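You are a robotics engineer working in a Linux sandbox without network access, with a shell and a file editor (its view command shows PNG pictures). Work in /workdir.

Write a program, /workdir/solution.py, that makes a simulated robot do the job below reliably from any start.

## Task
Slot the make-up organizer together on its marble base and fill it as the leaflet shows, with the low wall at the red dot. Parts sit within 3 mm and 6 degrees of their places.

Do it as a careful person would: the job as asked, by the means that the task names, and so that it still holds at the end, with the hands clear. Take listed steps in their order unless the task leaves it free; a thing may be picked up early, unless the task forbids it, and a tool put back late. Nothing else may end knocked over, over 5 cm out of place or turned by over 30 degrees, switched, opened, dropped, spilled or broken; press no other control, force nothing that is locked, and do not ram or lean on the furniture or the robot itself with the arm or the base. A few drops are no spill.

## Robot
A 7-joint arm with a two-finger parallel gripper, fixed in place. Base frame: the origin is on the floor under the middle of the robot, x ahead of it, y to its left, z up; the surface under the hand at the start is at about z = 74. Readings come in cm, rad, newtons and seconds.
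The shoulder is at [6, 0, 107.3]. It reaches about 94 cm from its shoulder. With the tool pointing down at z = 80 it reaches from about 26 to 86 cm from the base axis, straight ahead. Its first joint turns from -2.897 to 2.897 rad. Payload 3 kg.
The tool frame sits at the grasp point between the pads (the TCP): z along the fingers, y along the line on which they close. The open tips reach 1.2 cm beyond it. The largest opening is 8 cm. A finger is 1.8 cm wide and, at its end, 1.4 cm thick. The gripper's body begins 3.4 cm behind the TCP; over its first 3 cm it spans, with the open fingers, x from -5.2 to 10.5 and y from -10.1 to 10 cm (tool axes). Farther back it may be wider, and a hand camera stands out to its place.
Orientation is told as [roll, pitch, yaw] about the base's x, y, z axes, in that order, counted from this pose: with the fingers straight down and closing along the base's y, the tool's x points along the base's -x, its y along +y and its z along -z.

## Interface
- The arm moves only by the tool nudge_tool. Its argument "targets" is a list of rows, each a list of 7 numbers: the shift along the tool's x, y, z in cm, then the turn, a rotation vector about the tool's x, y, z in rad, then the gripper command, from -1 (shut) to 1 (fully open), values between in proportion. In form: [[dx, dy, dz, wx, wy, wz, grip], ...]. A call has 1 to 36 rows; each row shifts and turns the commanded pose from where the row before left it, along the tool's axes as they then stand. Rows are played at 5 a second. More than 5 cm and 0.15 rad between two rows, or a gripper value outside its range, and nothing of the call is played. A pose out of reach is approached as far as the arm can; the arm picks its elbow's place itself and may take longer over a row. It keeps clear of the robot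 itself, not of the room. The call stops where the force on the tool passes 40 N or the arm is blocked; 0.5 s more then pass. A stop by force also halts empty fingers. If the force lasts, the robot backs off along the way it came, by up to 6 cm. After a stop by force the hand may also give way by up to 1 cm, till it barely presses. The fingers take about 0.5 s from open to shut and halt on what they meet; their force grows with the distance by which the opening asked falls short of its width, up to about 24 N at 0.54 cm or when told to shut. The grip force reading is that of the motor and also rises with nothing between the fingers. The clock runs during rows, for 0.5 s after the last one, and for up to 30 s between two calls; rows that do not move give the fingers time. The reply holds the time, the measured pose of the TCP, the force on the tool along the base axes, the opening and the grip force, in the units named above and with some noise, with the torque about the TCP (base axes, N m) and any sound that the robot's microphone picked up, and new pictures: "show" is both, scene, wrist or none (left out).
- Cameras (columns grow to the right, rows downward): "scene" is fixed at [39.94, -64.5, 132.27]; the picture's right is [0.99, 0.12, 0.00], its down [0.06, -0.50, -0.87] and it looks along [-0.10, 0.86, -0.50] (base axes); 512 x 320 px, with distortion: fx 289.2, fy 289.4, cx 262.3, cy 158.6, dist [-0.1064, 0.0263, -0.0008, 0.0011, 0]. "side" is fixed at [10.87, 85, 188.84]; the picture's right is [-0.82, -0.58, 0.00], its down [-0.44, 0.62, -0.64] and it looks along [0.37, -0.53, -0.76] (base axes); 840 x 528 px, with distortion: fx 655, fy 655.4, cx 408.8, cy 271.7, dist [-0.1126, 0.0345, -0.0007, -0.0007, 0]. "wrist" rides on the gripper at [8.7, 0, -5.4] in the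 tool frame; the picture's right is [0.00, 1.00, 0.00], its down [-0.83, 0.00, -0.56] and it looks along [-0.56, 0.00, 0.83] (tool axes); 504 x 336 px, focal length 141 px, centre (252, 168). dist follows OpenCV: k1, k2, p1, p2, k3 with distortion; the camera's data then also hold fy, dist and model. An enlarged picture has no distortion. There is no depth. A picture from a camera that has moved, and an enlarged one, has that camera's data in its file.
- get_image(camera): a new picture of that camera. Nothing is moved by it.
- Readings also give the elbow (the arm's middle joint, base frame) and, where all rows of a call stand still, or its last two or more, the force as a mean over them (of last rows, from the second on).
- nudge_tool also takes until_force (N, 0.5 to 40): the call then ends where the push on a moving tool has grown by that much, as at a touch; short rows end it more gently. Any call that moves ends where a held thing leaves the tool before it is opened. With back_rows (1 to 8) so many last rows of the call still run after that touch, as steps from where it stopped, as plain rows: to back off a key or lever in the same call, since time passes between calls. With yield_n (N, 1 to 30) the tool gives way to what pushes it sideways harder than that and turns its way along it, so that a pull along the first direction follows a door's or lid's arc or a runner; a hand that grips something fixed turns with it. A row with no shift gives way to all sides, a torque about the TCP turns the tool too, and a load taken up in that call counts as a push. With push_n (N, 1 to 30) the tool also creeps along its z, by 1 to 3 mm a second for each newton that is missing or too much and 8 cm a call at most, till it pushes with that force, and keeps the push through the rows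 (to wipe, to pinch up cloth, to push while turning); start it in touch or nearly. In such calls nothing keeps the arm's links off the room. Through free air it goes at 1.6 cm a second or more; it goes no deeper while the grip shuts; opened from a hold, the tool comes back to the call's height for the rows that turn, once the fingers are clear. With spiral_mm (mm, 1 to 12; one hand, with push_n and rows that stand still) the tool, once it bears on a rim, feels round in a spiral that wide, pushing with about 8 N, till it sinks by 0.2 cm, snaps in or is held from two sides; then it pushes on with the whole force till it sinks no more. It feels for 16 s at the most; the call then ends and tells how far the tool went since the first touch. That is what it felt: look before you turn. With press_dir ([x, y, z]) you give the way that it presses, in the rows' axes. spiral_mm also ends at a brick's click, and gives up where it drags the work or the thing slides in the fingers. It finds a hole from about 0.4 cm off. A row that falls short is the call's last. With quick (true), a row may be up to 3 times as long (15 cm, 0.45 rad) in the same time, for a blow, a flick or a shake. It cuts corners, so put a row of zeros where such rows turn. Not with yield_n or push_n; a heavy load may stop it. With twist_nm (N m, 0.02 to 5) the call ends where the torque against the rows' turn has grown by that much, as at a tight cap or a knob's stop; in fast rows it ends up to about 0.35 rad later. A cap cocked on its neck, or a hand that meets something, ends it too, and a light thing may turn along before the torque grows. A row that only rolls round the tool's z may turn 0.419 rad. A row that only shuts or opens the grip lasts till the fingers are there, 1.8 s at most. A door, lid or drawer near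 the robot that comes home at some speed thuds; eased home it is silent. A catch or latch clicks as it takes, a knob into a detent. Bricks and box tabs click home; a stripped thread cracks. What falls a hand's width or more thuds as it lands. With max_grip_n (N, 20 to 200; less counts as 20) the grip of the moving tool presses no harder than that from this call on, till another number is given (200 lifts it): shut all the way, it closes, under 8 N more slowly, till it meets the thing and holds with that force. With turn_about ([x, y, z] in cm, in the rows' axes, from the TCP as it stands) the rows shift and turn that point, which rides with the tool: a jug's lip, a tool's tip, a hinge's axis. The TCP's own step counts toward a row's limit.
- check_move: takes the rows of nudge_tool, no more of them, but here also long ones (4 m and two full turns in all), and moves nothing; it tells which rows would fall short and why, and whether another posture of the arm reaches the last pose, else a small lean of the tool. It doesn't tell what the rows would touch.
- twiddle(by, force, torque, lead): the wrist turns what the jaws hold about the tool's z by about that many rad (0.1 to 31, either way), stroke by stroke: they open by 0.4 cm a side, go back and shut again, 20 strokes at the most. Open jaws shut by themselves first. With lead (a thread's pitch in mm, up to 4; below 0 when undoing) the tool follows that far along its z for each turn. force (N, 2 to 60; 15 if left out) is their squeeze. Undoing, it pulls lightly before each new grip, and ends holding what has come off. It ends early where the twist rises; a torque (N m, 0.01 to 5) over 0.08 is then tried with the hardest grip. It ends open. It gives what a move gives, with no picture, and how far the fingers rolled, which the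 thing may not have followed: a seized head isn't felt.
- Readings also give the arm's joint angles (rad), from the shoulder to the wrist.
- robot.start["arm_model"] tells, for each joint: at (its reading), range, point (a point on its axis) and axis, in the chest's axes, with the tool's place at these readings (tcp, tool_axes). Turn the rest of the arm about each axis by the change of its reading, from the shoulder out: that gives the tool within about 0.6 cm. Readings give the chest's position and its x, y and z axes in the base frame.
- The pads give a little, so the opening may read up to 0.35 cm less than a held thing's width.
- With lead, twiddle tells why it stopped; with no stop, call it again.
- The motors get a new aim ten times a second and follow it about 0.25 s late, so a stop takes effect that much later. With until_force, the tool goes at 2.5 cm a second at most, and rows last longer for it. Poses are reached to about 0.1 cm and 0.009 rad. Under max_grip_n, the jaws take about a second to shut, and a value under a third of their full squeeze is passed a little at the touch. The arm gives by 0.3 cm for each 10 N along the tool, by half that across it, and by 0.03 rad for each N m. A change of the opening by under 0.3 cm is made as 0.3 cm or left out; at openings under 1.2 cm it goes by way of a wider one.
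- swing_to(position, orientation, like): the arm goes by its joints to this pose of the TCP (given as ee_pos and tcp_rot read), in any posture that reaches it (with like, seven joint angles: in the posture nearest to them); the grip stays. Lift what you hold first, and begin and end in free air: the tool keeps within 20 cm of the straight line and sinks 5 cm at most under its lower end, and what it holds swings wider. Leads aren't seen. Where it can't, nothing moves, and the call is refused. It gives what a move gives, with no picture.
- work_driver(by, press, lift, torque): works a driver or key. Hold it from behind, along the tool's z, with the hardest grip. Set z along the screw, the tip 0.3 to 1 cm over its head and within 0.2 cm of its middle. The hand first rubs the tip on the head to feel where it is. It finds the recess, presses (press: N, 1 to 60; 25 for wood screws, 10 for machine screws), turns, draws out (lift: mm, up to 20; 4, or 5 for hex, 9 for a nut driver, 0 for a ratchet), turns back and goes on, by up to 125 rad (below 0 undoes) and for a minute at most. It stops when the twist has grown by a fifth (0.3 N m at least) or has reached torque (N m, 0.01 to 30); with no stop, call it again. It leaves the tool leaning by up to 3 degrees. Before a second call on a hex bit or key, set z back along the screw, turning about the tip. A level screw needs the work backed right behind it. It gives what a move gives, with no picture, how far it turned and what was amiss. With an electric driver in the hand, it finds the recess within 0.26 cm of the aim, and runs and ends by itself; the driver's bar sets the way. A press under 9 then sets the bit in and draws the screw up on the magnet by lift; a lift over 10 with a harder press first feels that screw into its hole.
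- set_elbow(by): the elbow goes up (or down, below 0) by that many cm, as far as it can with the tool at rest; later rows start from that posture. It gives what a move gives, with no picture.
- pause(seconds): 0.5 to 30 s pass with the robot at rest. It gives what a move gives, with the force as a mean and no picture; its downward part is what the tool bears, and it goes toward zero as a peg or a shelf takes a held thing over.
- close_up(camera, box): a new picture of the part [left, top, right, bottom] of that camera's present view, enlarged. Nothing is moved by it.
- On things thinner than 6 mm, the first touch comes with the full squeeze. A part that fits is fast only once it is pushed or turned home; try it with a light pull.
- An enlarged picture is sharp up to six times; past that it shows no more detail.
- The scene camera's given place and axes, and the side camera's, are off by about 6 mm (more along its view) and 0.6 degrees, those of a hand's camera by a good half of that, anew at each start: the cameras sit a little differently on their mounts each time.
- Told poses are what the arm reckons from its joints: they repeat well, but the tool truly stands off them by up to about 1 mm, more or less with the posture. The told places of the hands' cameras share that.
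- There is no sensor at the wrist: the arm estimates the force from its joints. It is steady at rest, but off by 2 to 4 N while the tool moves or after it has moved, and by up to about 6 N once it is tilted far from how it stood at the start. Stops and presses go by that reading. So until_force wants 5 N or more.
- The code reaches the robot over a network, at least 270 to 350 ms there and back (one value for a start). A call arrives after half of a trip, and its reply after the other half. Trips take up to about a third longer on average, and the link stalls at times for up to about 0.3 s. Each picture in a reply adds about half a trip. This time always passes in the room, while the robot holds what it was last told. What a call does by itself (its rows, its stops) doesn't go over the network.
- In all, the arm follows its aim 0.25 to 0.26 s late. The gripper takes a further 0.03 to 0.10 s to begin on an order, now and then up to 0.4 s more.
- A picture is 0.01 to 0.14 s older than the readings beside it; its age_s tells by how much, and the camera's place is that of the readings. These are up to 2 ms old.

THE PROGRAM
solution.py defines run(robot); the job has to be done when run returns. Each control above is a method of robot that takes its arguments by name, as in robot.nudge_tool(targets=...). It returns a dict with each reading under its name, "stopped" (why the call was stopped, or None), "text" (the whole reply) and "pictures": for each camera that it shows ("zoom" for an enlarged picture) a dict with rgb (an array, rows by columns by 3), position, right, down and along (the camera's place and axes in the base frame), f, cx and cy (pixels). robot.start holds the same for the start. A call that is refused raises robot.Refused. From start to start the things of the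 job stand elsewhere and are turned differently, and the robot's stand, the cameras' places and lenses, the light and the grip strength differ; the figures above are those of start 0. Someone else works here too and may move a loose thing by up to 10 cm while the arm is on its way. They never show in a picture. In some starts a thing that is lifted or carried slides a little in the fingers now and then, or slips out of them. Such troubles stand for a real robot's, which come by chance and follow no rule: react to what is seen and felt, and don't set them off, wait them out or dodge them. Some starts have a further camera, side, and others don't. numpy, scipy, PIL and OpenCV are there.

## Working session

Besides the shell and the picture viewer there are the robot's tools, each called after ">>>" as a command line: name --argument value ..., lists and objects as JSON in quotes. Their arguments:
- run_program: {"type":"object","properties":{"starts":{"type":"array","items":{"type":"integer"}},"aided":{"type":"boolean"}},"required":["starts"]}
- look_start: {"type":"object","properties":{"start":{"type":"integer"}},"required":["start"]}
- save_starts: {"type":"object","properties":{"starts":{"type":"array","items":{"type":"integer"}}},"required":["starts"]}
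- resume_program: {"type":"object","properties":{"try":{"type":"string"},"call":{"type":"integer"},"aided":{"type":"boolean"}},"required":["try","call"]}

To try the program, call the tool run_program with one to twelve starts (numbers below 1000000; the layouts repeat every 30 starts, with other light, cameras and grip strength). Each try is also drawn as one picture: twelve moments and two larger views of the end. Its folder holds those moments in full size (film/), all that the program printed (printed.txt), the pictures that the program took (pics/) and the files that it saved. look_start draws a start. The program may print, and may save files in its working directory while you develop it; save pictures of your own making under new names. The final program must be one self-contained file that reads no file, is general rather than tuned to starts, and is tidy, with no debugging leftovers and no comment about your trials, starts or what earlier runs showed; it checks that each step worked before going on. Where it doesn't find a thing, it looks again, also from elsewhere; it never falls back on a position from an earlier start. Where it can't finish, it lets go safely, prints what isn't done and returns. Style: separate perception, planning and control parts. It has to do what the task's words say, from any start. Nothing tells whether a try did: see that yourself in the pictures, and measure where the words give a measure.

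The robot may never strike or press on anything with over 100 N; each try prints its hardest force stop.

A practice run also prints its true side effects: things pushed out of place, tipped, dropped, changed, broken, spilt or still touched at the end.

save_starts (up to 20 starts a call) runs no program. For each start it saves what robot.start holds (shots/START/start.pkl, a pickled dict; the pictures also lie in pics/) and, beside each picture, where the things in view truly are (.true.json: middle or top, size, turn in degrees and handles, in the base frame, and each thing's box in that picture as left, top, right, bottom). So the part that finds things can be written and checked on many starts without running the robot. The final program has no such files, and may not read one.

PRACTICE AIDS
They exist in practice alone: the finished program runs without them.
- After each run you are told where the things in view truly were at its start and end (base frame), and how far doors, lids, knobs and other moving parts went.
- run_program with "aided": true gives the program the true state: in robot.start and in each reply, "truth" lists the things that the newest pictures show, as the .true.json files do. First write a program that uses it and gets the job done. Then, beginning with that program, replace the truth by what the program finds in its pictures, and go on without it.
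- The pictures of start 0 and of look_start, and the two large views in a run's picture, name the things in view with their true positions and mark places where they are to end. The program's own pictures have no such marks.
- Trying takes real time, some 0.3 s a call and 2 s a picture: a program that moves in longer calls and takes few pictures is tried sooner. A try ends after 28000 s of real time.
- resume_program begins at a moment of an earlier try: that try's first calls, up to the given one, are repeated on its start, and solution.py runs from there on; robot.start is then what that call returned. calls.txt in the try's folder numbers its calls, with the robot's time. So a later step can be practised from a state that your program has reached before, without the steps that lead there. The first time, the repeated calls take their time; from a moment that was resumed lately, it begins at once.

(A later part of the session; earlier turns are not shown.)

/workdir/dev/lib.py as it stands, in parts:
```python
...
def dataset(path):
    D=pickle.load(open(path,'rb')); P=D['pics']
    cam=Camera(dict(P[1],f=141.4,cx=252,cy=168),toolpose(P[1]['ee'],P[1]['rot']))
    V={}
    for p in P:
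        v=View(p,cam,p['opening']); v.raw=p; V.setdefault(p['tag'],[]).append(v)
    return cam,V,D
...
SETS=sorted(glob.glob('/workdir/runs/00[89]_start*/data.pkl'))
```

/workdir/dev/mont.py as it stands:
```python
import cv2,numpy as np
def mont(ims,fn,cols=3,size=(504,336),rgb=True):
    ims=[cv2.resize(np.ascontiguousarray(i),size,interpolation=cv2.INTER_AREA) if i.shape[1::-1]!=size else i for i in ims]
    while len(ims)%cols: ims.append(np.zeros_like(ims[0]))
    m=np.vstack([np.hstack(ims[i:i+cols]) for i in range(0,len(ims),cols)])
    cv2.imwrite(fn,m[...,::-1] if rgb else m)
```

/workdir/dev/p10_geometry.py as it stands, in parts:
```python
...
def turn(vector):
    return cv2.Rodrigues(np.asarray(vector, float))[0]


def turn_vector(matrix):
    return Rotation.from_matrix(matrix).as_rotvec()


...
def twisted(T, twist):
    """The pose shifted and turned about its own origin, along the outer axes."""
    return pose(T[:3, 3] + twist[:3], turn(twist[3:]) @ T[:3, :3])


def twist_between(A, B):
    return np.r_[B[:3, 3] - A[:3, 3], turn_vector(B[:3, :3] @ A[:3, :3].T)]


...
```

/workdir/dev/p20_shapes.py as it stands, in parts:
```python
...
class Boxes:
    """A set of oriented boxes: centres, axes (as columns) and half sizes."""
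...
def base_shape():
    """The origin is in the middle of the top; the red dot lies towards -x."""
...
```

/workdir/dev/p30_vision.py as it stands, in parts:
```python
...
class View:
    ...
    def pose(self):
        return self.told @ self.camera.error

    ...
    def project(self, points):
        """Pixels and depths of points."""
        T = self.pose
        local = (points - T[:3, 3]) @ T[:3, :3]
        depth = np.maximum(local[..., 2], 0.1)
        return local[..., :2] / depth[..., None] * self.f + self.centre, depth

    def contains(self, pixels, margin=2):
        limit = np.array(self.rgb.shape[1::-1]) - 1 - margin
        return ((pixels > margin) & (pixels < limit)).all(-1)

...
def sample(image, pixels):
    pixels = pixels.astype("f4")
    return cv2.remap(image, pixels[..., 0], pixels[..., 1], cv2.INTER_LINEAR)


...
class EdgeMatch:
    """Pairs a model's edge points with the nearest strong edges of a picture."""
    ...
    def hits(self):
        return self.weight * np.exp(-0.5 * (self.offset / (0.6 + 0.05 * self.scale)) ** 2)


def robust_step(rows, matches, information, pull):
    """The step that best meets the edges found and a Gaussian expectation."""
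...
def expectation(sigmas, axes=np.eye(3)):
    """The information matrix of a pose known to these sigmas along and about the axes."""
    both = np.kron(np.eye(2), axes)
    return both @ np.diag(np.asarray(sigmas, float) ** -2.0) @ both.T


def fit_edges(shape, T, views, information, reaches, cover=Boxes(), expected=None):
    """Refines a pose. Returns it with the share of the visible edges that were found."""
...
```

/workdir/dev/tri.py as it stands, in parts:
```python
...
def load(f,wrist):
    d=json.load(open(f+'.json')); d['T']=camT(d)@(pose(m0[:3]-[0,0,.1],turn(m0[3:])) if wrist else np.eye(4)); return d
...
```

```bash
cd /workdir/dev; cat p30_vision.py p50_arm.py lib.py collect.py
```

```text
# ======================================================================================
# Perception: pictures, and fitting a model's edges to them
# ======================================================================================

class Camera:
    """The wrist camera: its told place on the tool, and how far it truly sits off that."""

    def __init__(self, picture, tool):
        self.f, self.centre = picture["f"], np.array([picture["cx"], picture["cy"]])
        self.size = np.array(picture["rgb"].shape[1::-1])
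        self.told_mount = inverse(tool) @ self.told_pose(picture)
        self.error = np.eye(4)
        self.white = np.ones(3)

    @staticmethod
    def told_pose(picture):
        u, _, v = np.linalg.svd(np.c_[picture["right"], picture["down"], picture["along"]])
        return pose(picture["position"], u @ v)

    @property
    def mount(self):
        return self.told_mount @ self.error


class View:
    """One enlarged picture of the wrist camera."""

    def __init__(self, picture, camera, opening):
        self.rgb, self.camera, self.opening = picture["rgb"], camera, opening
        self.f, self.centre = picture["f"], np.array([picture["cx"], picture["cy"]]) - 0.5
        self.told = camera.told_pose(picture)
        self.tool = self.told @ inverse(camera.told_mount)
        self.hand = (finger_boxes(opening) + HAND_BODY).at(self.tool)
        self._tensors = {}

    @property
    def pose(self):
        return self.told @ self.camera.error

    @property
    def eye(self):
        return self.pose[:3, 3]

    def project(self, points):
        """Pixels and depths of points."""
        T = self.pose
        local = (points - T[:3, 3]) @ T[:3, :3]
        depth = np.maximum(local[..., 2], 0.1)
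        return local[..., :2] / depth[..., None] * self.f + self.centre, depth

    def contains(self, pixels, margin=2):
        limit = np.array(self.rgb.shape[1::-1]) - 1 - margin
        return ((pixels > margin) & (pixels < limit)).all(-1)

    def tensor(self, blur):
        """Products of the colour gradients, scaled so that the grain is about 1."""
        if blur not in self._tensors:
            logs = np.log(cv2.GaussianBlur(self.rgb.astype("f4"), (0, 0), blur) + 25)
            red, green, blue = np.moveaxis(logs, 2, 0)
            mixed = np.dstack([(red + green + blue) / 3, 1.5 * (red - green), green - blue])
            dx = cv2.Sobel(mixed, cv2.CV_32F, 1, 0, ksize=3)
            dy = cv2.Sobel(mixed, cv2.CV_32F, 0, 1, ksize=3)
            products = np.dstack([(dx * dx).sum(2), (dx * dy).sum(2), (dy * dy).sum(2)])
            grain = np.median(products[::4, ::4, 0] + products[::4, ::4, 2])
            self._tensors[blur] = cv2.GaussianBlur(products, (0, 0), 0.6) / (grain + 4e-4 / blur)
        return self._tensors[blur]


def sample(image, pixels):
    pixels = pixels.astype("f4")
    return cv2.remap(image, pixels[..., 0], pixels[..., 1], cv2.INTER_LINEAR)


def visible_edges(shape, T, view, cover):
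    """The model's edge points that show in the view, with their tangents."""
    local_eye = apply(inverse(T), view.eye)
    rays = unit(local_eye - shape.edges[:, 0])
    facing = np.einsum("nk,nfk->nf", rays, shape.edges[:, 2:]) > 0.01
    edges = shape.edges[np.where(shape.sharp, facing.any(1), facing[:, 0] != facing[:, 1])]
    edges = edges[~shape.boxes.grown(-0.24).hide(edges[:, 0], local_eye)]
    points, tangents = apply(T, edges[:, 0]), edges[:, 1] @ T[:3, :3].T
    shown = view.contains(view.project(points)[0], 4)
    points, tangents = points[shown], tangents[shown]
    shown = ~cover.hide(points, view.eye)
    return points[shown], tangents[shown]


class EdgeMatch:
    """Pairs a model's edge points with the nearest strong edges of a picture."""

    def __init__(self, shape, T, view, cover, reach):
        self.points, tangents = visible_edges(shape, T, view, cover)
        self.count = len(self.points)
        if not self.count:
            return
        pixels, depth = view.project(self.points)
        along = unit(view.project(self.points + 0.01 * tangents)[0] - pixels)
        normal = along[:, ::-1] * [1, -1]
        self.scale = view.f / depth
        span = np.maximum(reach * self.scale, 2.0)
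        steps = np.linspace(-1, 1, 25)
        blur = 0.7 if np.median(span) < 10 else 1.4 if np.median(span) < 24 else 2.8
        probes = pixels[:, None] + normal[:, None] * (span[:, None] * steps)[..., None]
        xx, xy, yy = np.moveaxis(sample(view.tensor(blur), probes), 2, 0)
        nx, ny = normal.T[..., None]
        across = nx * nx * xx + 2 * nx * ny * xy + ny * ny * yy
        strength = np.sqrt(np.maximum(3 * across - 2 * (xx + yy), 0))
        peak = (strength[:, 1:-1] >= strength[:, :-2]) & (strength[:, 1:-1] > strength[:, 2:])
        merit = peak * strength[:, 1:-1] ** 0.7 * np.exp(-steps[1:-1] ** 2)
        best, rows = merit.argmax(1) + 1, np.arange(self.count)
        before, top, after = (strength[rows, best + k] for k in (-1, 0, 1))
        bend = np.minimum(before - 2 * top + after, -1e-6)
        between = np.clip(0.5 * (before - after) / bend, -0.5, 0.5)
        self.offset = (steps[best] + between * (steps[1] - steps[0])) * span
        self.weight = (merit.max(1) > 0) * np.clip((top - 1.5) / 4, 0, 1)
        self.spread = 0.5 + np.maximum(0.02, 0.3 * reach) * self.scale
        lateral = np.c_[normal, -(normal * (pixels - view.centre)).sum(1) / view.f]
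        self.gradient = lateral @ view.pose[:3, :3].T * self.scale[:, None]

    def rows(self, origin):
        """How the offsets change with a twist about this origin."""
        return np.c_[self.gradient, np.cross(self.points - origin, self.gradient)]

    def hits(self):
        return self.weight * np.exp(-0.5 * (self.offset / (0.6 + 0.05 * self.scale)) ** 2)


def robust_step(rows, matches, information, pull):
    """The step that best meets the edges found and a Gaussian expectation."""
    offset, weight, spread = (np.concatenate([getattr(match, name) for match in matches])
                              for name in ("offset", "weight", "spread"))
    step = np.zeros(rows.shape[1])
    for _ in range(4):
        miss = (offset - rows @ step) / spread
        weighted = rows.T * (0.3 * weight / spread ** 2 / (1 + miss ** 2))
        step = np.linalg.solve(weighted @ rows + information, weighted @ offset + pull)
    return step


def expectation(sigmas, axes=np.eye(3)):
    """The information matrix of a pose known to these sigmas along and about the axes."""
    both = np.kron(np.eye(2), axes)
    return both @ np.diag(np.asarray(sigmas, float) ** -2.0) @ both.T


def fit_edges(shape, T, views, information, reaches, cover=Boxes(), expected=None):
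    """Refines a pose. Returns it with the share of the visible edges that were found."""
    expected = T if expected is None else expected
    covers = [cover + view.hand for view in views]
    for reach in reaches:
        matches = [EdgeMatch(shape, T, view, hidden, reach) for view, hidden in zip(views, covers)]
        matches = [match for match in matches if match.count]
        if sum(match.count for match in matches) < 8:
            return T, 0.0
        rows = np.concatenate([match.rows(T[:3, 3]) for match in matches])
        pull = information @ twist_between(T, expected)
        T = twisted(T, robust_step(rows, matches, information, pull))
    return T, float(np.concatenate([match.hits() for match in matches]).mean())
# ======================================================================================
# Planning: the arm's kinematics
# ======================================================================================

def _about(axis, angles):
    """Rotation matrices about the y (1) or z (2) axis, for an array of angles."""
    angles = np.asarray(angles, float)
    i, j = (axis + 1) % 3, (axis + 2) % 3
    R = np.zeros(angles.shape + (3, 3))
    R[..., axis, axis] = 1
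    R[..., i, i] = R[..., j, j] = np.cos(angles)
    R[..., j, i] = np.sin(angles)
    R[..., i, j] = -R[..., j, i]
    return R


def _times(R, vectors):
    return (R @ np.asarray(vectors)[..., None])[..., 0]


class Arm:
    """Closed-form kinematics of the seven joints, and balls that cover the links."""

    UPPER = np.array([8.25, 0, 31.6])
    FORE = np.array([-8.25, 0, 38.4])
    WRIST = np.array([-8.8, 0, 0])
    HAND = np.array([0, 0, 20.7])
    # Balls as x, y, z, radius: in the frames after the fourth, fifth and sixth joint.
    BALLS = (
        np.array([[0, -4, 0, 7], [0, 4, 0, 7], [-8.25, 0, 6, 6.5], [-8.25, 0, 12, 6.2]]),
        np.array([[0, 0, -22, 6], [0, 4, -17, 5.2], [0, 8, -12, 3.8], [0, 9, -7, 3.8],
                  [0, 8.5, 0, 5.2], [0, 4, 0, 5.6]]),
        np.array([[0, 0, 0, 4.9], [-4.4, 0, 0, 4.9], [-8.8, 0, 1, 5], [-8.8, 0, -4, 5],
                  [-8.8, 0, 5.5, 4.8]]),
    )

    def __init__(self, start):
        model = start["arm_model"]
        self.shoulder = np.array(start["chest position"]) + model["point"][0]
        self.low, self.high = np.array(model["range"]).T

    def _frames(self, q):
        q = np.asarray(q, float)
        R3 = _about(2, q[..., 0]) @ _about(1, q[..., 1]) @ _about(2, q[..., 2])
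        R4 = R3 @ _about(1, q[..., 3])
        R5 = R4 @ _about(2, q[..., 4])
        R6 = R5 @ _about(1, q[..., 5])
        elbow = self.shoulder + R3 @ self.UPPER
        wrist = elbow + R4 @ self.FORE
        return (elbow, R4), (wrist, R5), (wrist, R6)

    def tool(self, q):
        """The tool's pose at these joint angles."""
        wrist, R6 = self._frames(q)[2]
        return pose(wrist + R6 @ (self.WRIST + self.HAND), R6 @ _about(2, q[6]))

    def balls(self, q):
        """Centres and radii of the balls that cover the elbow, forearm and wrist."""
        centres = [origin[..., None, :] + local[:, :3] @ np.swapaxes(R, -1, -2)
                   for (origin, R), local in zip(self._frames(q), self.BALLS)]
        return np.concatenate(centres, axis=-2), np.concatenate(self.BALLS)[:, 3]

    def postures(self, T, last_joint=None):
        """All sampled postures that put the tool at T, as rows of joint angles."""
        q7 = np.arange(self.low[6], self.high[6], 0.04) if last_joint is None else last_joint
        R6 = T[:3, :3] @ _about(2, -q7)
        reach = T[:3, 3] - R6 @ (self.WRIST + self.HAND) - self.shoulder
        upper, fore = np.linalg.norm(self.UPPER), np.linalg.norm(self.FORE)
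        cosine = ((reach ** 2).sum(1) - upper ** 2 - fore ** 2) / (2 * upper * fore)
        near = np.abs(cosine) < 1
        if not near.any():
            return np.zeros((0, 7))
        q7, R6, reach = q7[near], R6[near], reach[near]
        q4 = self.straight + np.arccos(cosine[near])
        in4 = _about(1, -q4) @ self.UPPER + self.FORE
        in6 = _times(np.swapaxes(R6, 1, 2), reach)
        ratio = in4[:, 2] / np.hypot(in6[:, 0], in6[:, 2])
        solvable = np.abs(ratio) < 1
        found = []
        for sign in (1, -1):
            q6 = sign * np.arccos(np.clip(ratio, -1, 1)) - np.arctan2(in6[:, 0], in6[:, 2])
            q6 = (q6 + 1.5) % math.tau - 1.5
            in5 = _times(_about(1, q6), in6)
            q5 = np.arctan2(in4[:, 1], in4[:, 0]) - np.arctan2(in5[:, 1], in5[:, 0])
            q5 = (q5 + math.pi) % math.tau - math.pi
            R3 = R6 @ _about(1, -q6) @ _about(2, -q5) @ _about(1, -q4)
            for side in (1, -1):
                q1 = np.arctan2(side * R3[:, 1, 2], side * R3[:, 0, 2])
                q2 = side * np.arccos(np.clip(R3[:, 2, 2], -1, 1))
                q3 = np.arctan2(side * R3[:, 2, 1], -side * R3[:, 2, 0])
                found.append(np.c_[q1, q2, q3, q4, q5, q6, q7][solvable])
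        found = np.concatenate(found)
        return found[((found > self.low) & (found < self.high)).all(1)]

    @property
    def straight(self):
        """The elbow's angle at full stretch."""
        return math.atan2(self.UPPER[0], self.UPPER[2]) - math.atan2(self.FORE[0], self.FORE[2])
import pickle,sys,glob,os,time
sys.path.insert(0,'/workdir/dev')
for _f in sorted(glob.glob('/workdir/dev/p[0-9][0-9]_*.py')): exec(compile(open(_f).read(),_f,'exec'))
from mont import mont
def toolpose(p,e): return pose(p,Rotation.from_euler('xyz',e).as_matrix()@TOOL_DOWN)
NOMINAL=pose([8.7,0,-5.32],np.array([[0,1,0],[-.8290,0,-.5592],[-.5592,0,.8290]]).T)
def dataset(path):
    D=pickle.load(open(path,'rb')); P=D['pics']
    cam=Camera(dict(P[1],f=141.4,cx=252,cy=168),toolpose(P[1]['ee'],P[1]['rot']))
    V={}
    for p in P:
        v=View(p,cam,p['opening']); v.raw=p; V.setdefault(p['tag'],[]).append(v)
    return cam,V,D
def draw(view,items,cover=None,col=(0,255,0)):
    im=view.rgb.copy()
    for shape,T in items:
        P,_=visible_edges(shape,T,view,cover if cover is not None else Boxes())
        for u in view.project(P)[0]: cv2.circle(im,tuple(int(round(v*16)) for v in u),8,col,-1,cv2.LINE_AA,4)
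    return im
SETS=sorted(glob.glob('/workdir/runs/00[89]_start*/data.pkl'))
import pickle,time
CAM=pose([8.7,0,-5.32],np.array([[0,1,0],[-.8290,0,-.5592],[-.5592,0,.8290]]).T)
def look_pose(c,target,yaw,off=0.3):
    d=unit(np.array(target,float)-c); side=turn([0,0,yaw])@Y; side=unit(side-d*(d@side))
    R=np.array([np.cross(side,d),side,d]).T@turn([0,off,0])
    return pose(c-R@CAM[:3,3],R)
def run(robot):
    arm=Arm(robot.start); S=dict(last=robot.start); pics=[]; t0=time.time()
    def best(T):
        Q=arm.postures(T); Q=Q[(Q[:,3]>.75)&(Q[:,3]<2.95)]
        if not len(Q): return None
        c=(Q[:,2]**2)+.3*Q[:,4]**2+.3*((Q-S['last']['joint angles'])**2).sum(1)+(np.maximum(0,.35-np.minimum(Q-arm.low,arm.high-Q))**2).sum(1)*30
        return Q[c.argmin()]
    def swing(T):
        q=best(T)
        if q is None: return False
        try: S['last']=robot.swing_to(position=T[:3,3].tolist(),orientation=Rotation.from_matrix(T[:3,:3]@TOOL_DOWN).as_euler('xyz').tolist(),like=q.tolist())
        except robot.Refused as e: print('refused',e); return False
        l=S['last']; M=pose(l['ee_pos'],Rotation.from_euler('xyz',l['tcp_rot']).as_matrix()@TOOL_DOWN)
        return True
    def look(c,target,yaw=None):
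        c=np.array(c,float)
        for k in range(8):
            y=math.atan2(c[1],c[0]) if yaw is None else yaw
            if swing(look_pose(c,target,y)): return
            c[:2]+=unit(c[:2])*(-3 if np.hypot(*c[:2])>50 else 3)
        print('no look',c)
    def zoom(tag,pts=None,box=None,**k):
        l=S['last']
        if box is None:
            T=pose(l['ee_pos'],Rotation.from_euler('xyz',l['tcp_rot']).as_matrix()@TOOL_DOWN)@CAM
            P=apply(inverse(T),pts); uv=P[:,:2]/np.maximum(P[:,2:],1)*141.4+[252,168]
            box=[int(max(0,uv[:,0].min())),int(max(0,uv[:,1].min())),int(min(504,uv[:,0].max())),int(min(290,uv[:,1].max()))]
        z=dict(robot.close_up(camera='wrist',box=box)['pictures']['zoom']); z.update(tag=tag,ee=l['ee_pos'],rot=l['tcp_rot'],q=l['joint angles'],opening=l['opening'],box=box,**k); pics.append(z)
    th={}
    def truth(r):
        for t in r.get('truth',[]): th[(t['name'],tuple(t['centre']))]=t
    truth(robot.start)
    look([48,8,116],[62,8,74],0); zoom('over',box=[84,0,420,224]); truth(robot.get_image(camera='wrist'))
    low=[t for t in th.values() if 'low' in t['name']][0]['centre']
    B=np.array([low[0]-5.4,low[1]-26,76.6])
    zoom('fingers',box=[140,205,200,245]); zoom('fingers',box=[304,205,364,245])
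    for d,yaw in (((-3,0,27),0),((-17,0,22),0),((-4,-13,24),1.2),((-4,13,24),-1.2),((5,0,26),0)):
        look(B+d,B,yaw); zoom('base',B+box_corners([-9.5,-12.5,-2],[9.5,12.5,0]))
    K=B+[1,26,1.5]
    for d in ((-18,-3,24),(-5,-14,24),(2,-2,26)):
        look(K+d,K+[3,0,0]); zoom('rack',K+box_corners([2,-11,-3],[15,11,4])); zoom('rack',K+box_corners([-14,-8,-3],[2,8,4]))
    for zx,zy in ((-19,2),(8,-3),(17,-35),(-17,-36)):
        C=np.r_[B[:2]+[zx,zy],77]
        for d in ((-16,-13,33),(-16,13,33),(2,0,36)):
            look(C+d,C); zoom('survey',box=[126,32,378,200])
    K=B+[13,-30,6]
    for d in ((-24,-8,20),(-18,14,22)):
        look(K+d,K); zoom('brush',K+box_corners([-3,-6,-8],[3,6,9]))
    look([60,-10,116],[70,-10,74],0); truth(robot.get_image(camera='wrist'))
    for t in sorted(th.values(),key=lambda t:t['centre'][1]):
        if 'wall' in t['name']: continue
        C=np.array(t['centre']); d=unit(C[:2]); look(C+np.r_[-d*11,27],C); zoom('close',C+box_corners([-5,-5,-5],[5,5,5]),thing=t)
    S['last']=robot.nudge_tool(targets=[[0,0,0,0,0,0,-1]]); zoom('shut',box=[222,205,282,245])
    pickle.dump(dict(pics=pics,truth=list(th.values()),start={k:v for k,v in robot.start.items() if k!='pictures'}),open('data.pkl','wb'))
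```

View /workdir/start0/pics/000_side.png

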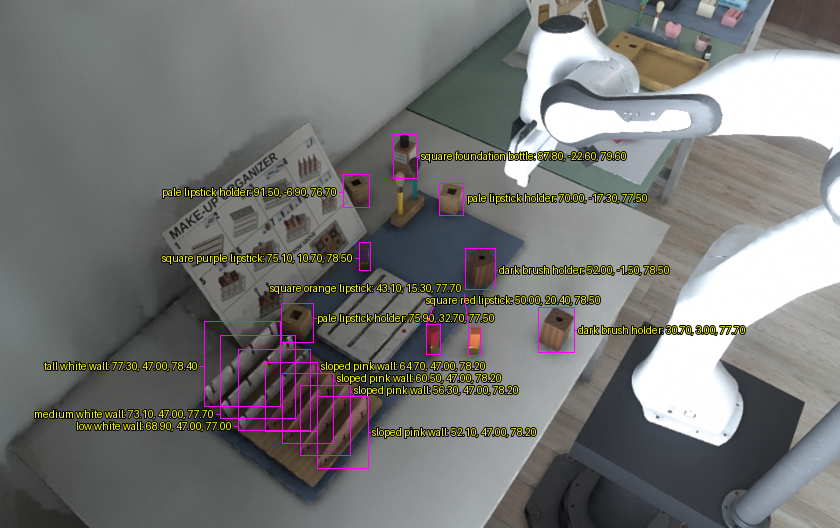

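```bash
cd /workdir; cat dev/mont.py; ls pics | head -80; ls runs; python3 -c "
import json
d=json.load(open('shots/0/pics/000_side.true.json')) if True else None
for t in (d if isinstance(d,list) else d.get('things',d)): print(t)
" | head -30; ls shots/0 shots/0/pics
```

```text
import cv2,numpy as np
def mont(ims,fn,cols=3,size=(504,336),rgb=True):
    ims=[cv2.resize(np.ascontiguousarray(i),size,interpolation=cv2.INTER_AREA) if i.shape[1::-1]!=size else i for i in ims]
    while len(ims)%cols: ims.append(np.zeros_like(ims[0]))
    m=np.vstack([np.hstack(ims[i:i+cols]) for i in range(0,len(ims),cols)])
    cv2.imwrite(fn,m[...,::-1] if rgb else m)
a.png
leaflet0.png
leaflets.png
side_0.png
side_1.png
side_2.png
side_3.png
side_4.png
wrists.png
003_start0
004_start0
005_start0
005_start1
005_start2
005_start33
005_start64
005_start95
006_start0
007_start3
008_start6
009_start1
009_start10
009_start14
009_start17
009_start19
009_start2
009_start22
009_start23
009_start26
009_start29
009_start4
009_start5
{'name': 'low white wall', 'centre': [68.9, 47.0, 77.0], 'size': [19.4, 0.5, 3.8], 'yaw': -90.0, 'tilt': 0, 'foot_top_z': [75.1, 78.9], 'box': [238, 349, 310, 430]}
{'name': 'medium white wall', 'centre': [73.1, 47.0, 77.7], 'size': [19.4, 0.5, 5.2], 'yaw': -90.0, 'tilt': 0, 'foot_top_z': [75.1, 80.3], 'box': [220, 335, 295, 418]}
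{'name': 'tall white wall', 'centre': [77.3, 47.0, 78.4], 'size': [19.4, 0.5, 6.6], 'yaw': -90.0, 'tilt': 0, 'foot_top_z': [75.1, 81.7], 'box': [204, 321, 280, 406]}
{'name': 'sloped pink wall', 'centre': [64.7, 47.0, 78.2], 'size': [14.0, 0.5, 6.2], 'yaw': -90.0, 'tilt': 0, 'foot_top_z': [75.1, 81.3], 'box': [265, 362, 317, 431]}
{'name': 'sloped pink wall', 'centre': [60.5, 47.0, 78.2], 'size': [14.0, 0.5, 6.2], 'yaw': -90.0, 'tilt': 0, 'foot_top_z': [75.1, 81.3], 'box': [282, 373, 333, 443]}
{'name': 'sloped pink wall', 'centre': [56.3, 47.0, 78.2], 'size': [14.0, 0.5, 6.2], 'yaw': -90.0, 'tilt': 0, 'foot_top_z': [75.1, 81.3], 'box': [300, 385, 350, 455]}
{'name': 'sloped pink wall', 'centre': [52.1, 47.0, 78.2], 'size': [14.0, 0.5, 6.2], 'yaw': -90.0, 'tilt': 0, 'foot_top_z': [75.1, 81.3], 'box': [317, 396, 368, 468]}
{'name': 'dark brush holder', 'centre': [30.7, 3.0, 77.7], 'size': [4.8, 4.8, 7.4], 'yaw': 90.0, 'tilt': 0, 'foot_top_z': [74.0, 81.4], 'box': [538, 307, 574, 352]}
{'name': 'dark brush holder', 'centre': [52.0, -1.5, 78.5], 'size': [4.8, 4.8, 7.4], 'yaw': -32.0, 'tilt': 0, 'foot_top_z': [74.8, 82.2], 'box': [465, 248, 495, 289]}
{'name': 'square foundation bottle', 'centre': [87.8, -22.6, 79.6], 'size': [4.8, 4.8, 11.2], 'yaw': -171.0, 'tilt': 0, 'foot_top_z': [74.0, 85.2], 'box': [393, 134, 417, 178]}
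{'name': 'pale lipstick holder', 'centre': [75.9, 32.7, 77.5], 'size': [4.8, 4.8, 5.4], 'yaw': 101.0, 'tilt': 0, 'foot_top_z': [74.8, 80.2], 'box': [281, 303, 313, 342]}
{'name': 'pale lipstick holder', 'centre': [70.0, -17.3, 77.5], 'size': [4.8, 4.8, 5.4], 'yaw': 106.0, 'tilt': 0, 'foot_top_z': [74.8, 80.2], 'box': [439, 183, 463, 215]}
{'name': 'pale lipstick holder', 'centre': [91.5, -6.9, 76.7], 'size': [4.8, 4.8, 5.4], 'yaw': 68.0, 'tilt': 0, 'foot_top_z': [74.0, 79.4], 'box': [343, 174, 369, 207]}
{'name': 'square red lipstick', 'centre': [50.0, 20.4, 78.5], 'size': [2.0, 2.0, 7.4], 'yaw': 156.0, 'tilt': 0, 'foot_top_z': [74.8, 82.2], 'box': [426, 324, 440, 354]}
{'name': 'square orange lipstick', 'centre': [43.1, 15.3, 77.7], 'size': [2.0, 2.0, 7.4], 'yaw': -59.0, 'tilt': 0, 'foot_top_z': [74.0, 81.4], 'box': [468, 327, 480, 355]}
{'name': 'square purple lipstick', 'centre': [75.1, 10.7, 78.5], 'size': [2.0, 2.0, 7.4], 'yaw': -143.0, 'tilt': 0, 'foot_top_z': [74.8, 82.2], 'box': [359, 242, 370, 270]}
shots/0:
pics
start.pkl

shots/0/pics:
000_scene.json
000_scene.png
000_scene.true.json
000_side.json
000_side.png
000_side.true.json
000_wrist.json
000_wrist.png
000_wrist.true.json
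```

View /workdir/pics/leaflet0.png

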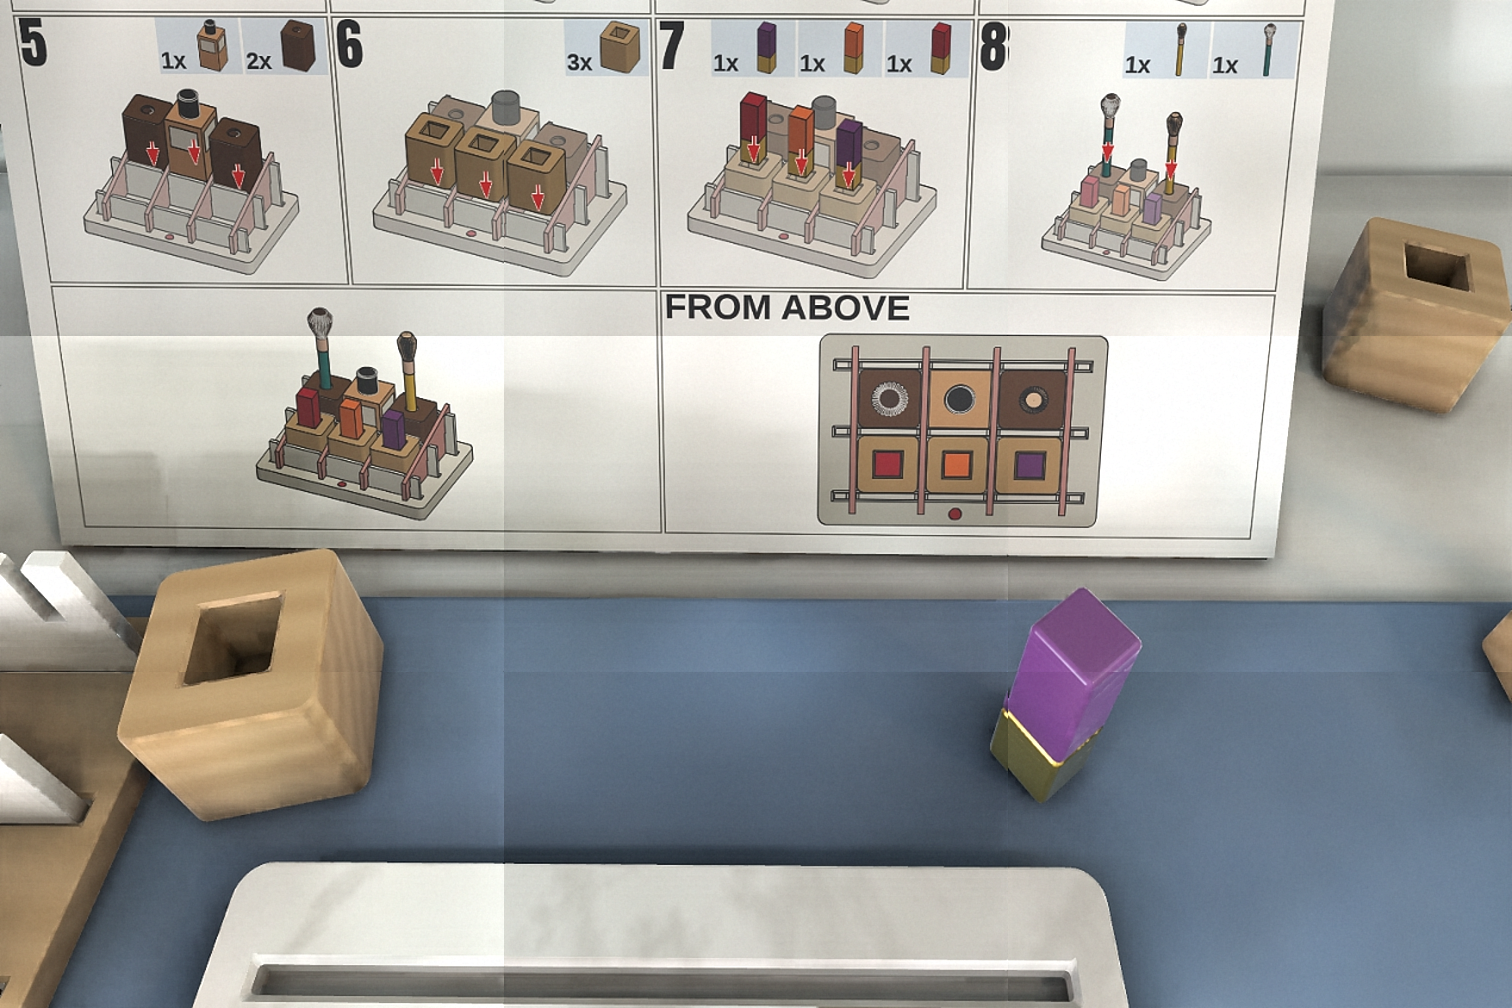

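```bash
cd /workdir/dev; export OMP_NUM_THREADS=1 OPENBLAS_NUM_THREADS=1; cat > t2.py <<'E'
from lib import *
ims=[]
for s in SETS[:12]:
    cam,V,D=dataset(s); ims.append(V['over'][0].rgb)
mont(ims,'../pics/a.png',cols=3)
print(SETS)
E
python3 t2.py
```

```text
['/workdir/runs/008_start6/data.pkl', '/workdir/runs/009_start1/data.pkl', '/workdir/runs/009_start10/data.pkl', '/workdir/runs/009_start14/data.pkl', '/workdir/runs/009_start17/data.pkl', '/workdir/runs/009_start19/data.pkl', '/workdir/runs/009_start2/data.pkl', '/workdir/runs/009_start22/data.pkl', '/workdir/runs/009_start23/data.pkl', '/workdir/runs/009_start26/data.pkl', '/workdir/runs/009_start29/data.pkl', '/workdir/runs/009_start4/data.pkl', '/workdir/runs/009_start5/data.pkl']
```

View /workdir/pics/a.png

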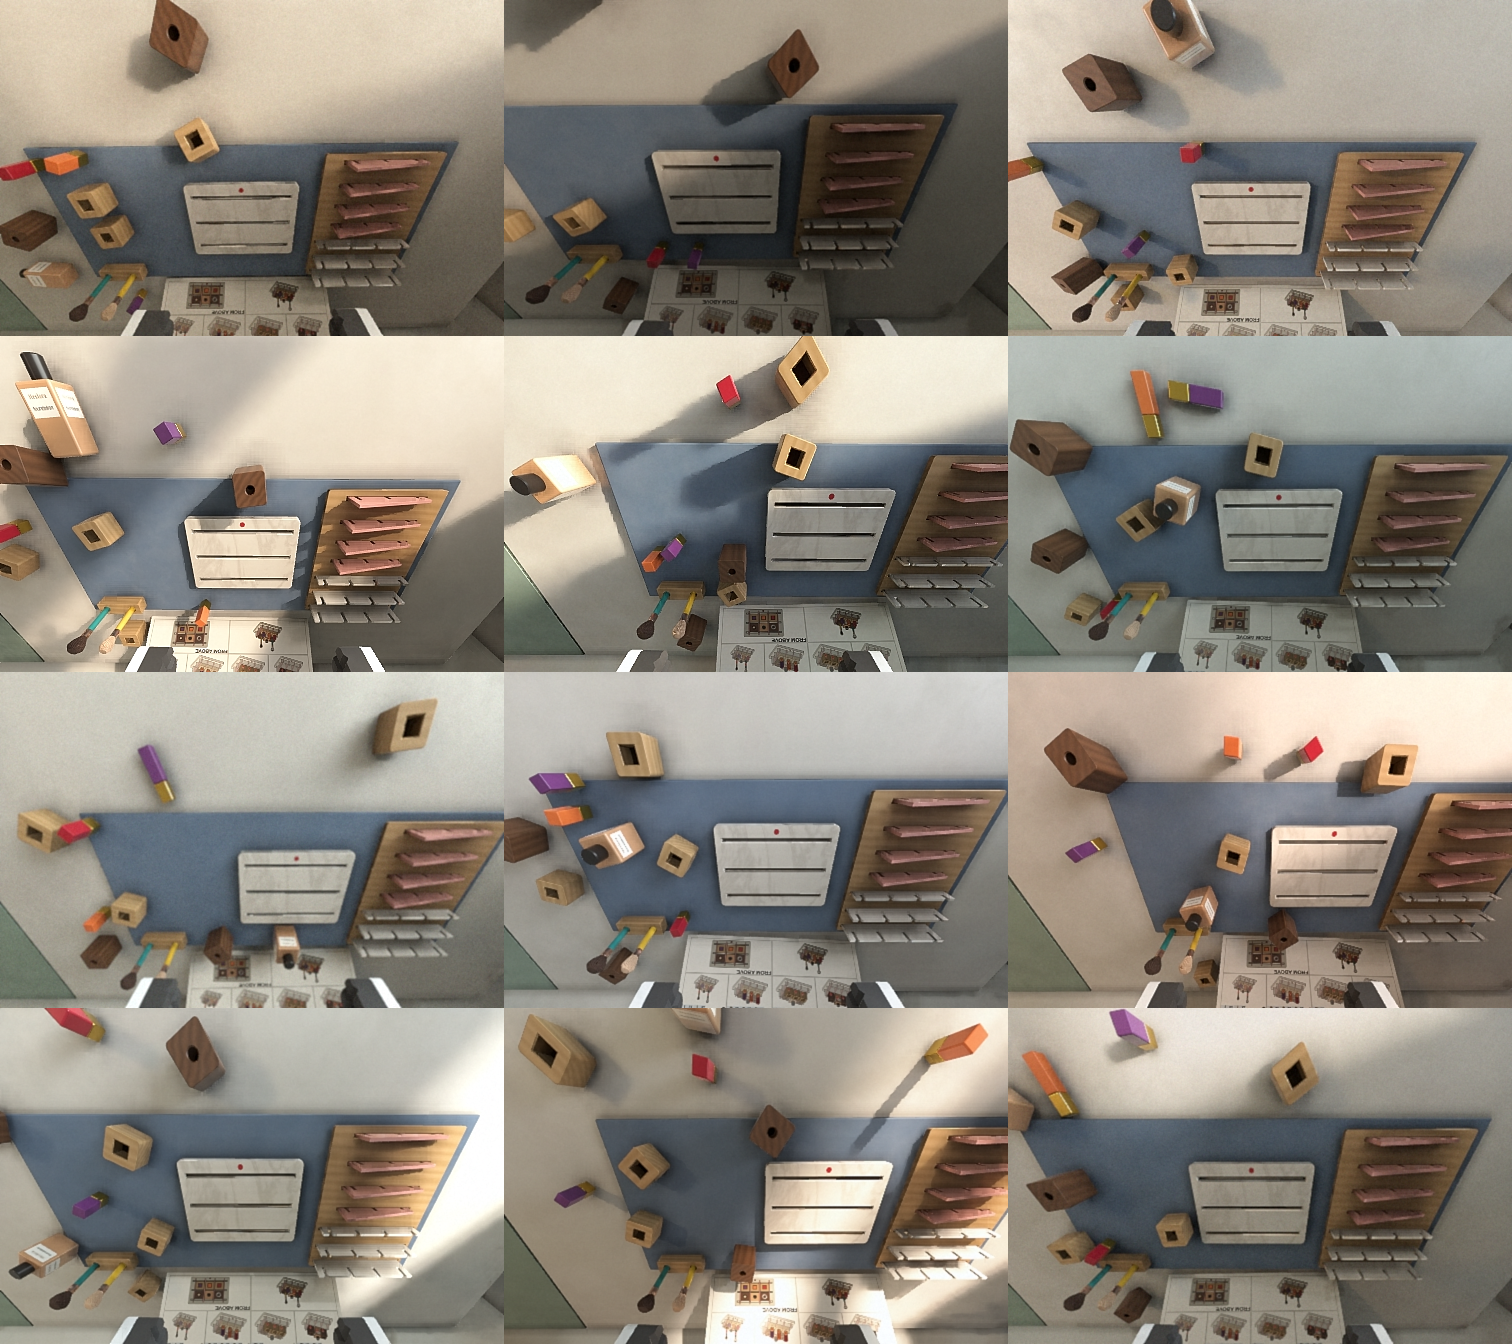

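```bash
cd /workdir/dev; export OMP_NUM_THREADS=1 OPENBLAS_NUM_THREADS=1; cat > p35_scene.py <<'E'
def plan_view(view, z, low, high, cell):
    """The picture laid flat on a level: rows run along x, columns along y."""
    xs, ys = (np.arange(a, b, cell) for a, b in zip(low, high))
    grid = np.stack(np.meshgrid(xs, ys, [z], indexing="ij"), -1)[:, :, 0]
    pixels = view.project(grid)[0]
    return sample(view.rgb, pixels).astype("f4"), view.contains(pixels), grid


def spot_base(view, table, cell=0.3):
    """Likely poses of the base: a bright slab with three dark grooves and a red dot."""
    flat, seen, grid = plan_view(view, table + MAT_HEIGHT + BASE_HEIGHT,
                                 view.eye[:2] - 50, view.eye[:2] + 50, cell)
    light = np.log(flat.mean(2) + 15)
    light[~seen] = np.median(light[seen])
    detail = cv2.GaussianBlur(light, (0, 0), 1.0) - cv2.GaussianBlur(light, (0, 0), 6.0)
    redness = cv2.GaussianBlur(np.log((flat[..., 0] + 15) / (flat[..., 1] + 15)), (0, 0), 1.0)
    ticks = np.arange(-50, 51) * cell
    offsets = np.stack(np.meshgrid(ticks, ticks, [0], indexing="ij"), -1)[:, :, 0]
    found = []
    for yaw in np.arange(0, math.pi, math.pi / 45):
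        R = turn(Z * yaw)
        x, y, _ = np.moveaxis(np.abs(offsets @ R), 2, 0)
        groove = (y < 9.8) & (np.minimum(x, np.abs(x - PITCH)) < 0.3)
        drawing = ((x < 8) & (y < 11)) - 1.5 * groove.astype("f4")
        drawing = cv2.GaussianBlur(drawing, (0, 0), 1.0) - cv2.GaussianBlur(drawing, (0, 0), 6.0)
        scores = cv2.matchTemplate(detail, drawing.astype("f4"), cv2.TM_CCORR_NORMED)
        row, column = np.add(np.unravel_index(scores.argmax(), scores.shape), 50)
        ends = [np.round([row, column] - sign * 6.95 / cell * R[:2, 0]).astype(int)
                for sign in (1, -1)]
        if redness[tuple(ends[1])] > redness[tuple(ends[0])]:
            R = turn(Z * (yaw + math.pi))
        found.append((scores.max(), pose(grid[row, column], R)))
    return max(found, key=lambda item: item[0])


def calibrate(camera, base, T, views, finger_views, reaches):
    """Finds the camera's true place on the hand together with the base's pose."""
    information = np.zeros((12, 12))
    information[:6, :6] = expectation([0.25] * 3 + [0.005] * 3)
    information[6:, 6:] = expectation([3, 3, 0.3, 0.002, 0.002, 0.2])
    expected = T
    for reach in reaches:
        rows, matches = [], []
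        for view in views + finger_views:
            on_base = view in views
            match = (EdgeMatch(base, T, view, view.hand, reach) if on_base else
                     EdgeMatch(finger_shape(view.opening), view.tool, view, Boxes(), reach))
            if match.count:
                of_camera = -match.rows(view.eye) @ np.kron(np.eye(2), view.pose[:3, :3])
                rows.append(np.c_[of_camera, match.rows(T[:3, 3]) * on_base])
                matches.append(match)
        pull = information @ np.r_[-twist_between(np.eye(4), camera.error),
                                   twist_between(T, expected)]
        step = robust_step(np.concatenate(rows), matches, information, pull)
        camera.error = camera.error @ twisted(np.eye(4), step[:6])
        T = twisted(T, step[6:])
    return T, float(np.concatenate([match.hits() for match in matches]).mean())
E
cat > t3.py <<'E'
from lib import *
base=base_shape(); ims=[]; out={}
for s in SETS:
    cam,V,D=dataset(s); t=time.time()
    sc,T=spot_base(V['over'][0],74)
    T1,q1=fit_edges(base,T,V['over'],expectation([2,2,.05,.002,.002,.1]),[1,.6,.3,.2])
    t1=time.time()
    T2,q=calibrate(cam,base,T1,V['base'],[],[1,.7,.5,.3,.2,.1,.06,.06])
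    e=twist_between(np.eye(4),cam.error)
    print(s[18:26],'%.2f'%sc,T[:3,3].round(1),'%.2f'%q1,T2[:3,3].round(3),turn_vector(T2[:3,:3]).round(4),'%.2f'%q,e.round(3),'%.1f %.1f'%(t1-t,time.time()-t1))
    out[s]=(cam.error,T2)
    ims+= [V['fingers'][0].rgb,V['fingers'][1].rgb,V['shut'][0].rgb]
pickle.dump(out,open('cal.pkl','wb'))
mont(ims[:12],'../pics/a.png',cols=3)
E
python3 t3.py
```

```text
start6/d 0.70 [68.6  6.  76.6] 0.87 [68.738  6.003 76.524] [-0.0011 -0.0026  0.0123] 0.90 [ 0.044  0.181 -0.389  0.002  0.     0.001] 0.3 0.4
start1/d 0.84 [63.1  1.1 76.6] 0.81 [63.647  1.187 76.455] [ 0.0002 -0.0008  0.0035] 0.90 [-0.097 -0.076  0.757 -0.006 -0.001  0.003] 0.2 0.4
start10/ 0.80 [68.5  6.2 76.6] 0.81 [68.662  6.003 76.572] [ 0.     -0.0021 -0.001 ] 0.93 [-0.034  0.001  0.738  0.003 -0.006 -0.002] 0.2 0.5
start14/ 0.74 [68.2  6.2 76.6] 0.83 [68.67   6.012 76.437] [-0.002   0.0007  0.0038] 0.89 [-0.141  0.101 -0.249 -0.002  0.003 -0.007] 0.3 0.5
start17/ 0.76 [63.1 21.3 76.6] 0.89 [63.568 21.019 76.547] [ 0.     -0.0007  0.0054] 0.92 [-0.018  0.14   0.391 -0.     0.002 -0.007] 0.3 0.5
start19/ 0.73 [63.4 11.4 76.6] 0.86 [63.649 10.993 76.504] [ 0.0013 -0.0016 -0.0023] 0.93 [-0.256 -0.079  0.233 -0.001 -0.003  0.001] 0.3 0.5
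start2/d 0.74 [67.9 16.5 76.6] 0.89 [68.565 15.988 76.42 ] [-0.0016  0.0005  0.0015] 0.86 [-0.38   0.356  0.037 -0.001 -0.004 -0.001] 0.3 0.5
start22/ 0.87 [63.2 11.4 76.6] 0.89 [63.659 10.93  76.425] [ 0.0001 -0.0002 -0.003 ] 0.91 [-0.358  0.211  0.195 -0.003 -0.004  0.002] 0.3 0.5
start23/ 0.74 [63.4 20.8 76.6] 0.90 [63.724 20.873 76.446] [-0.0002 -0.0012 -0.0047] 0.92 [-0.219  0.16  -0.179  0.002  0.     0.003] 0.3 0.5
start26/ 0.87 [63.1  6.  76.6] 0.86 [63.628  6.089 76.441] [ 0.0004 -0.0015  0.0034] 0.90 [ 0.039  0.349  0.375  0.003  0.002 -0.002] 0.3 0.5
start29/ 0.81 [63.5 20.7 76.6] 0.87 [63.67  21.062 76.539] [ 0.0003 -0.002   0.004 ] 0.83 [ 0.326  0.059  0.185  0.004  0.001 -0.002] 0.3 0.5
start4/d 0.83 [63.4  6.2 76.6] 0.87 [63.626  6.011 76.471] [-0.0001  0.0003 -0.0029] 0.90 [-0.026 -0.104  0.055 -0.002 -0.007  0.001] 0.3 0.5
start5/d 0.86 [63.5 21.3 76.6] 0.93 [63.722 20.843 76.443] [-0.     -0.0006  0.0018] 0.91 [-0.244  0.309 -0.209  0.002 -0.007 -0.006] 0.3 0.5
```

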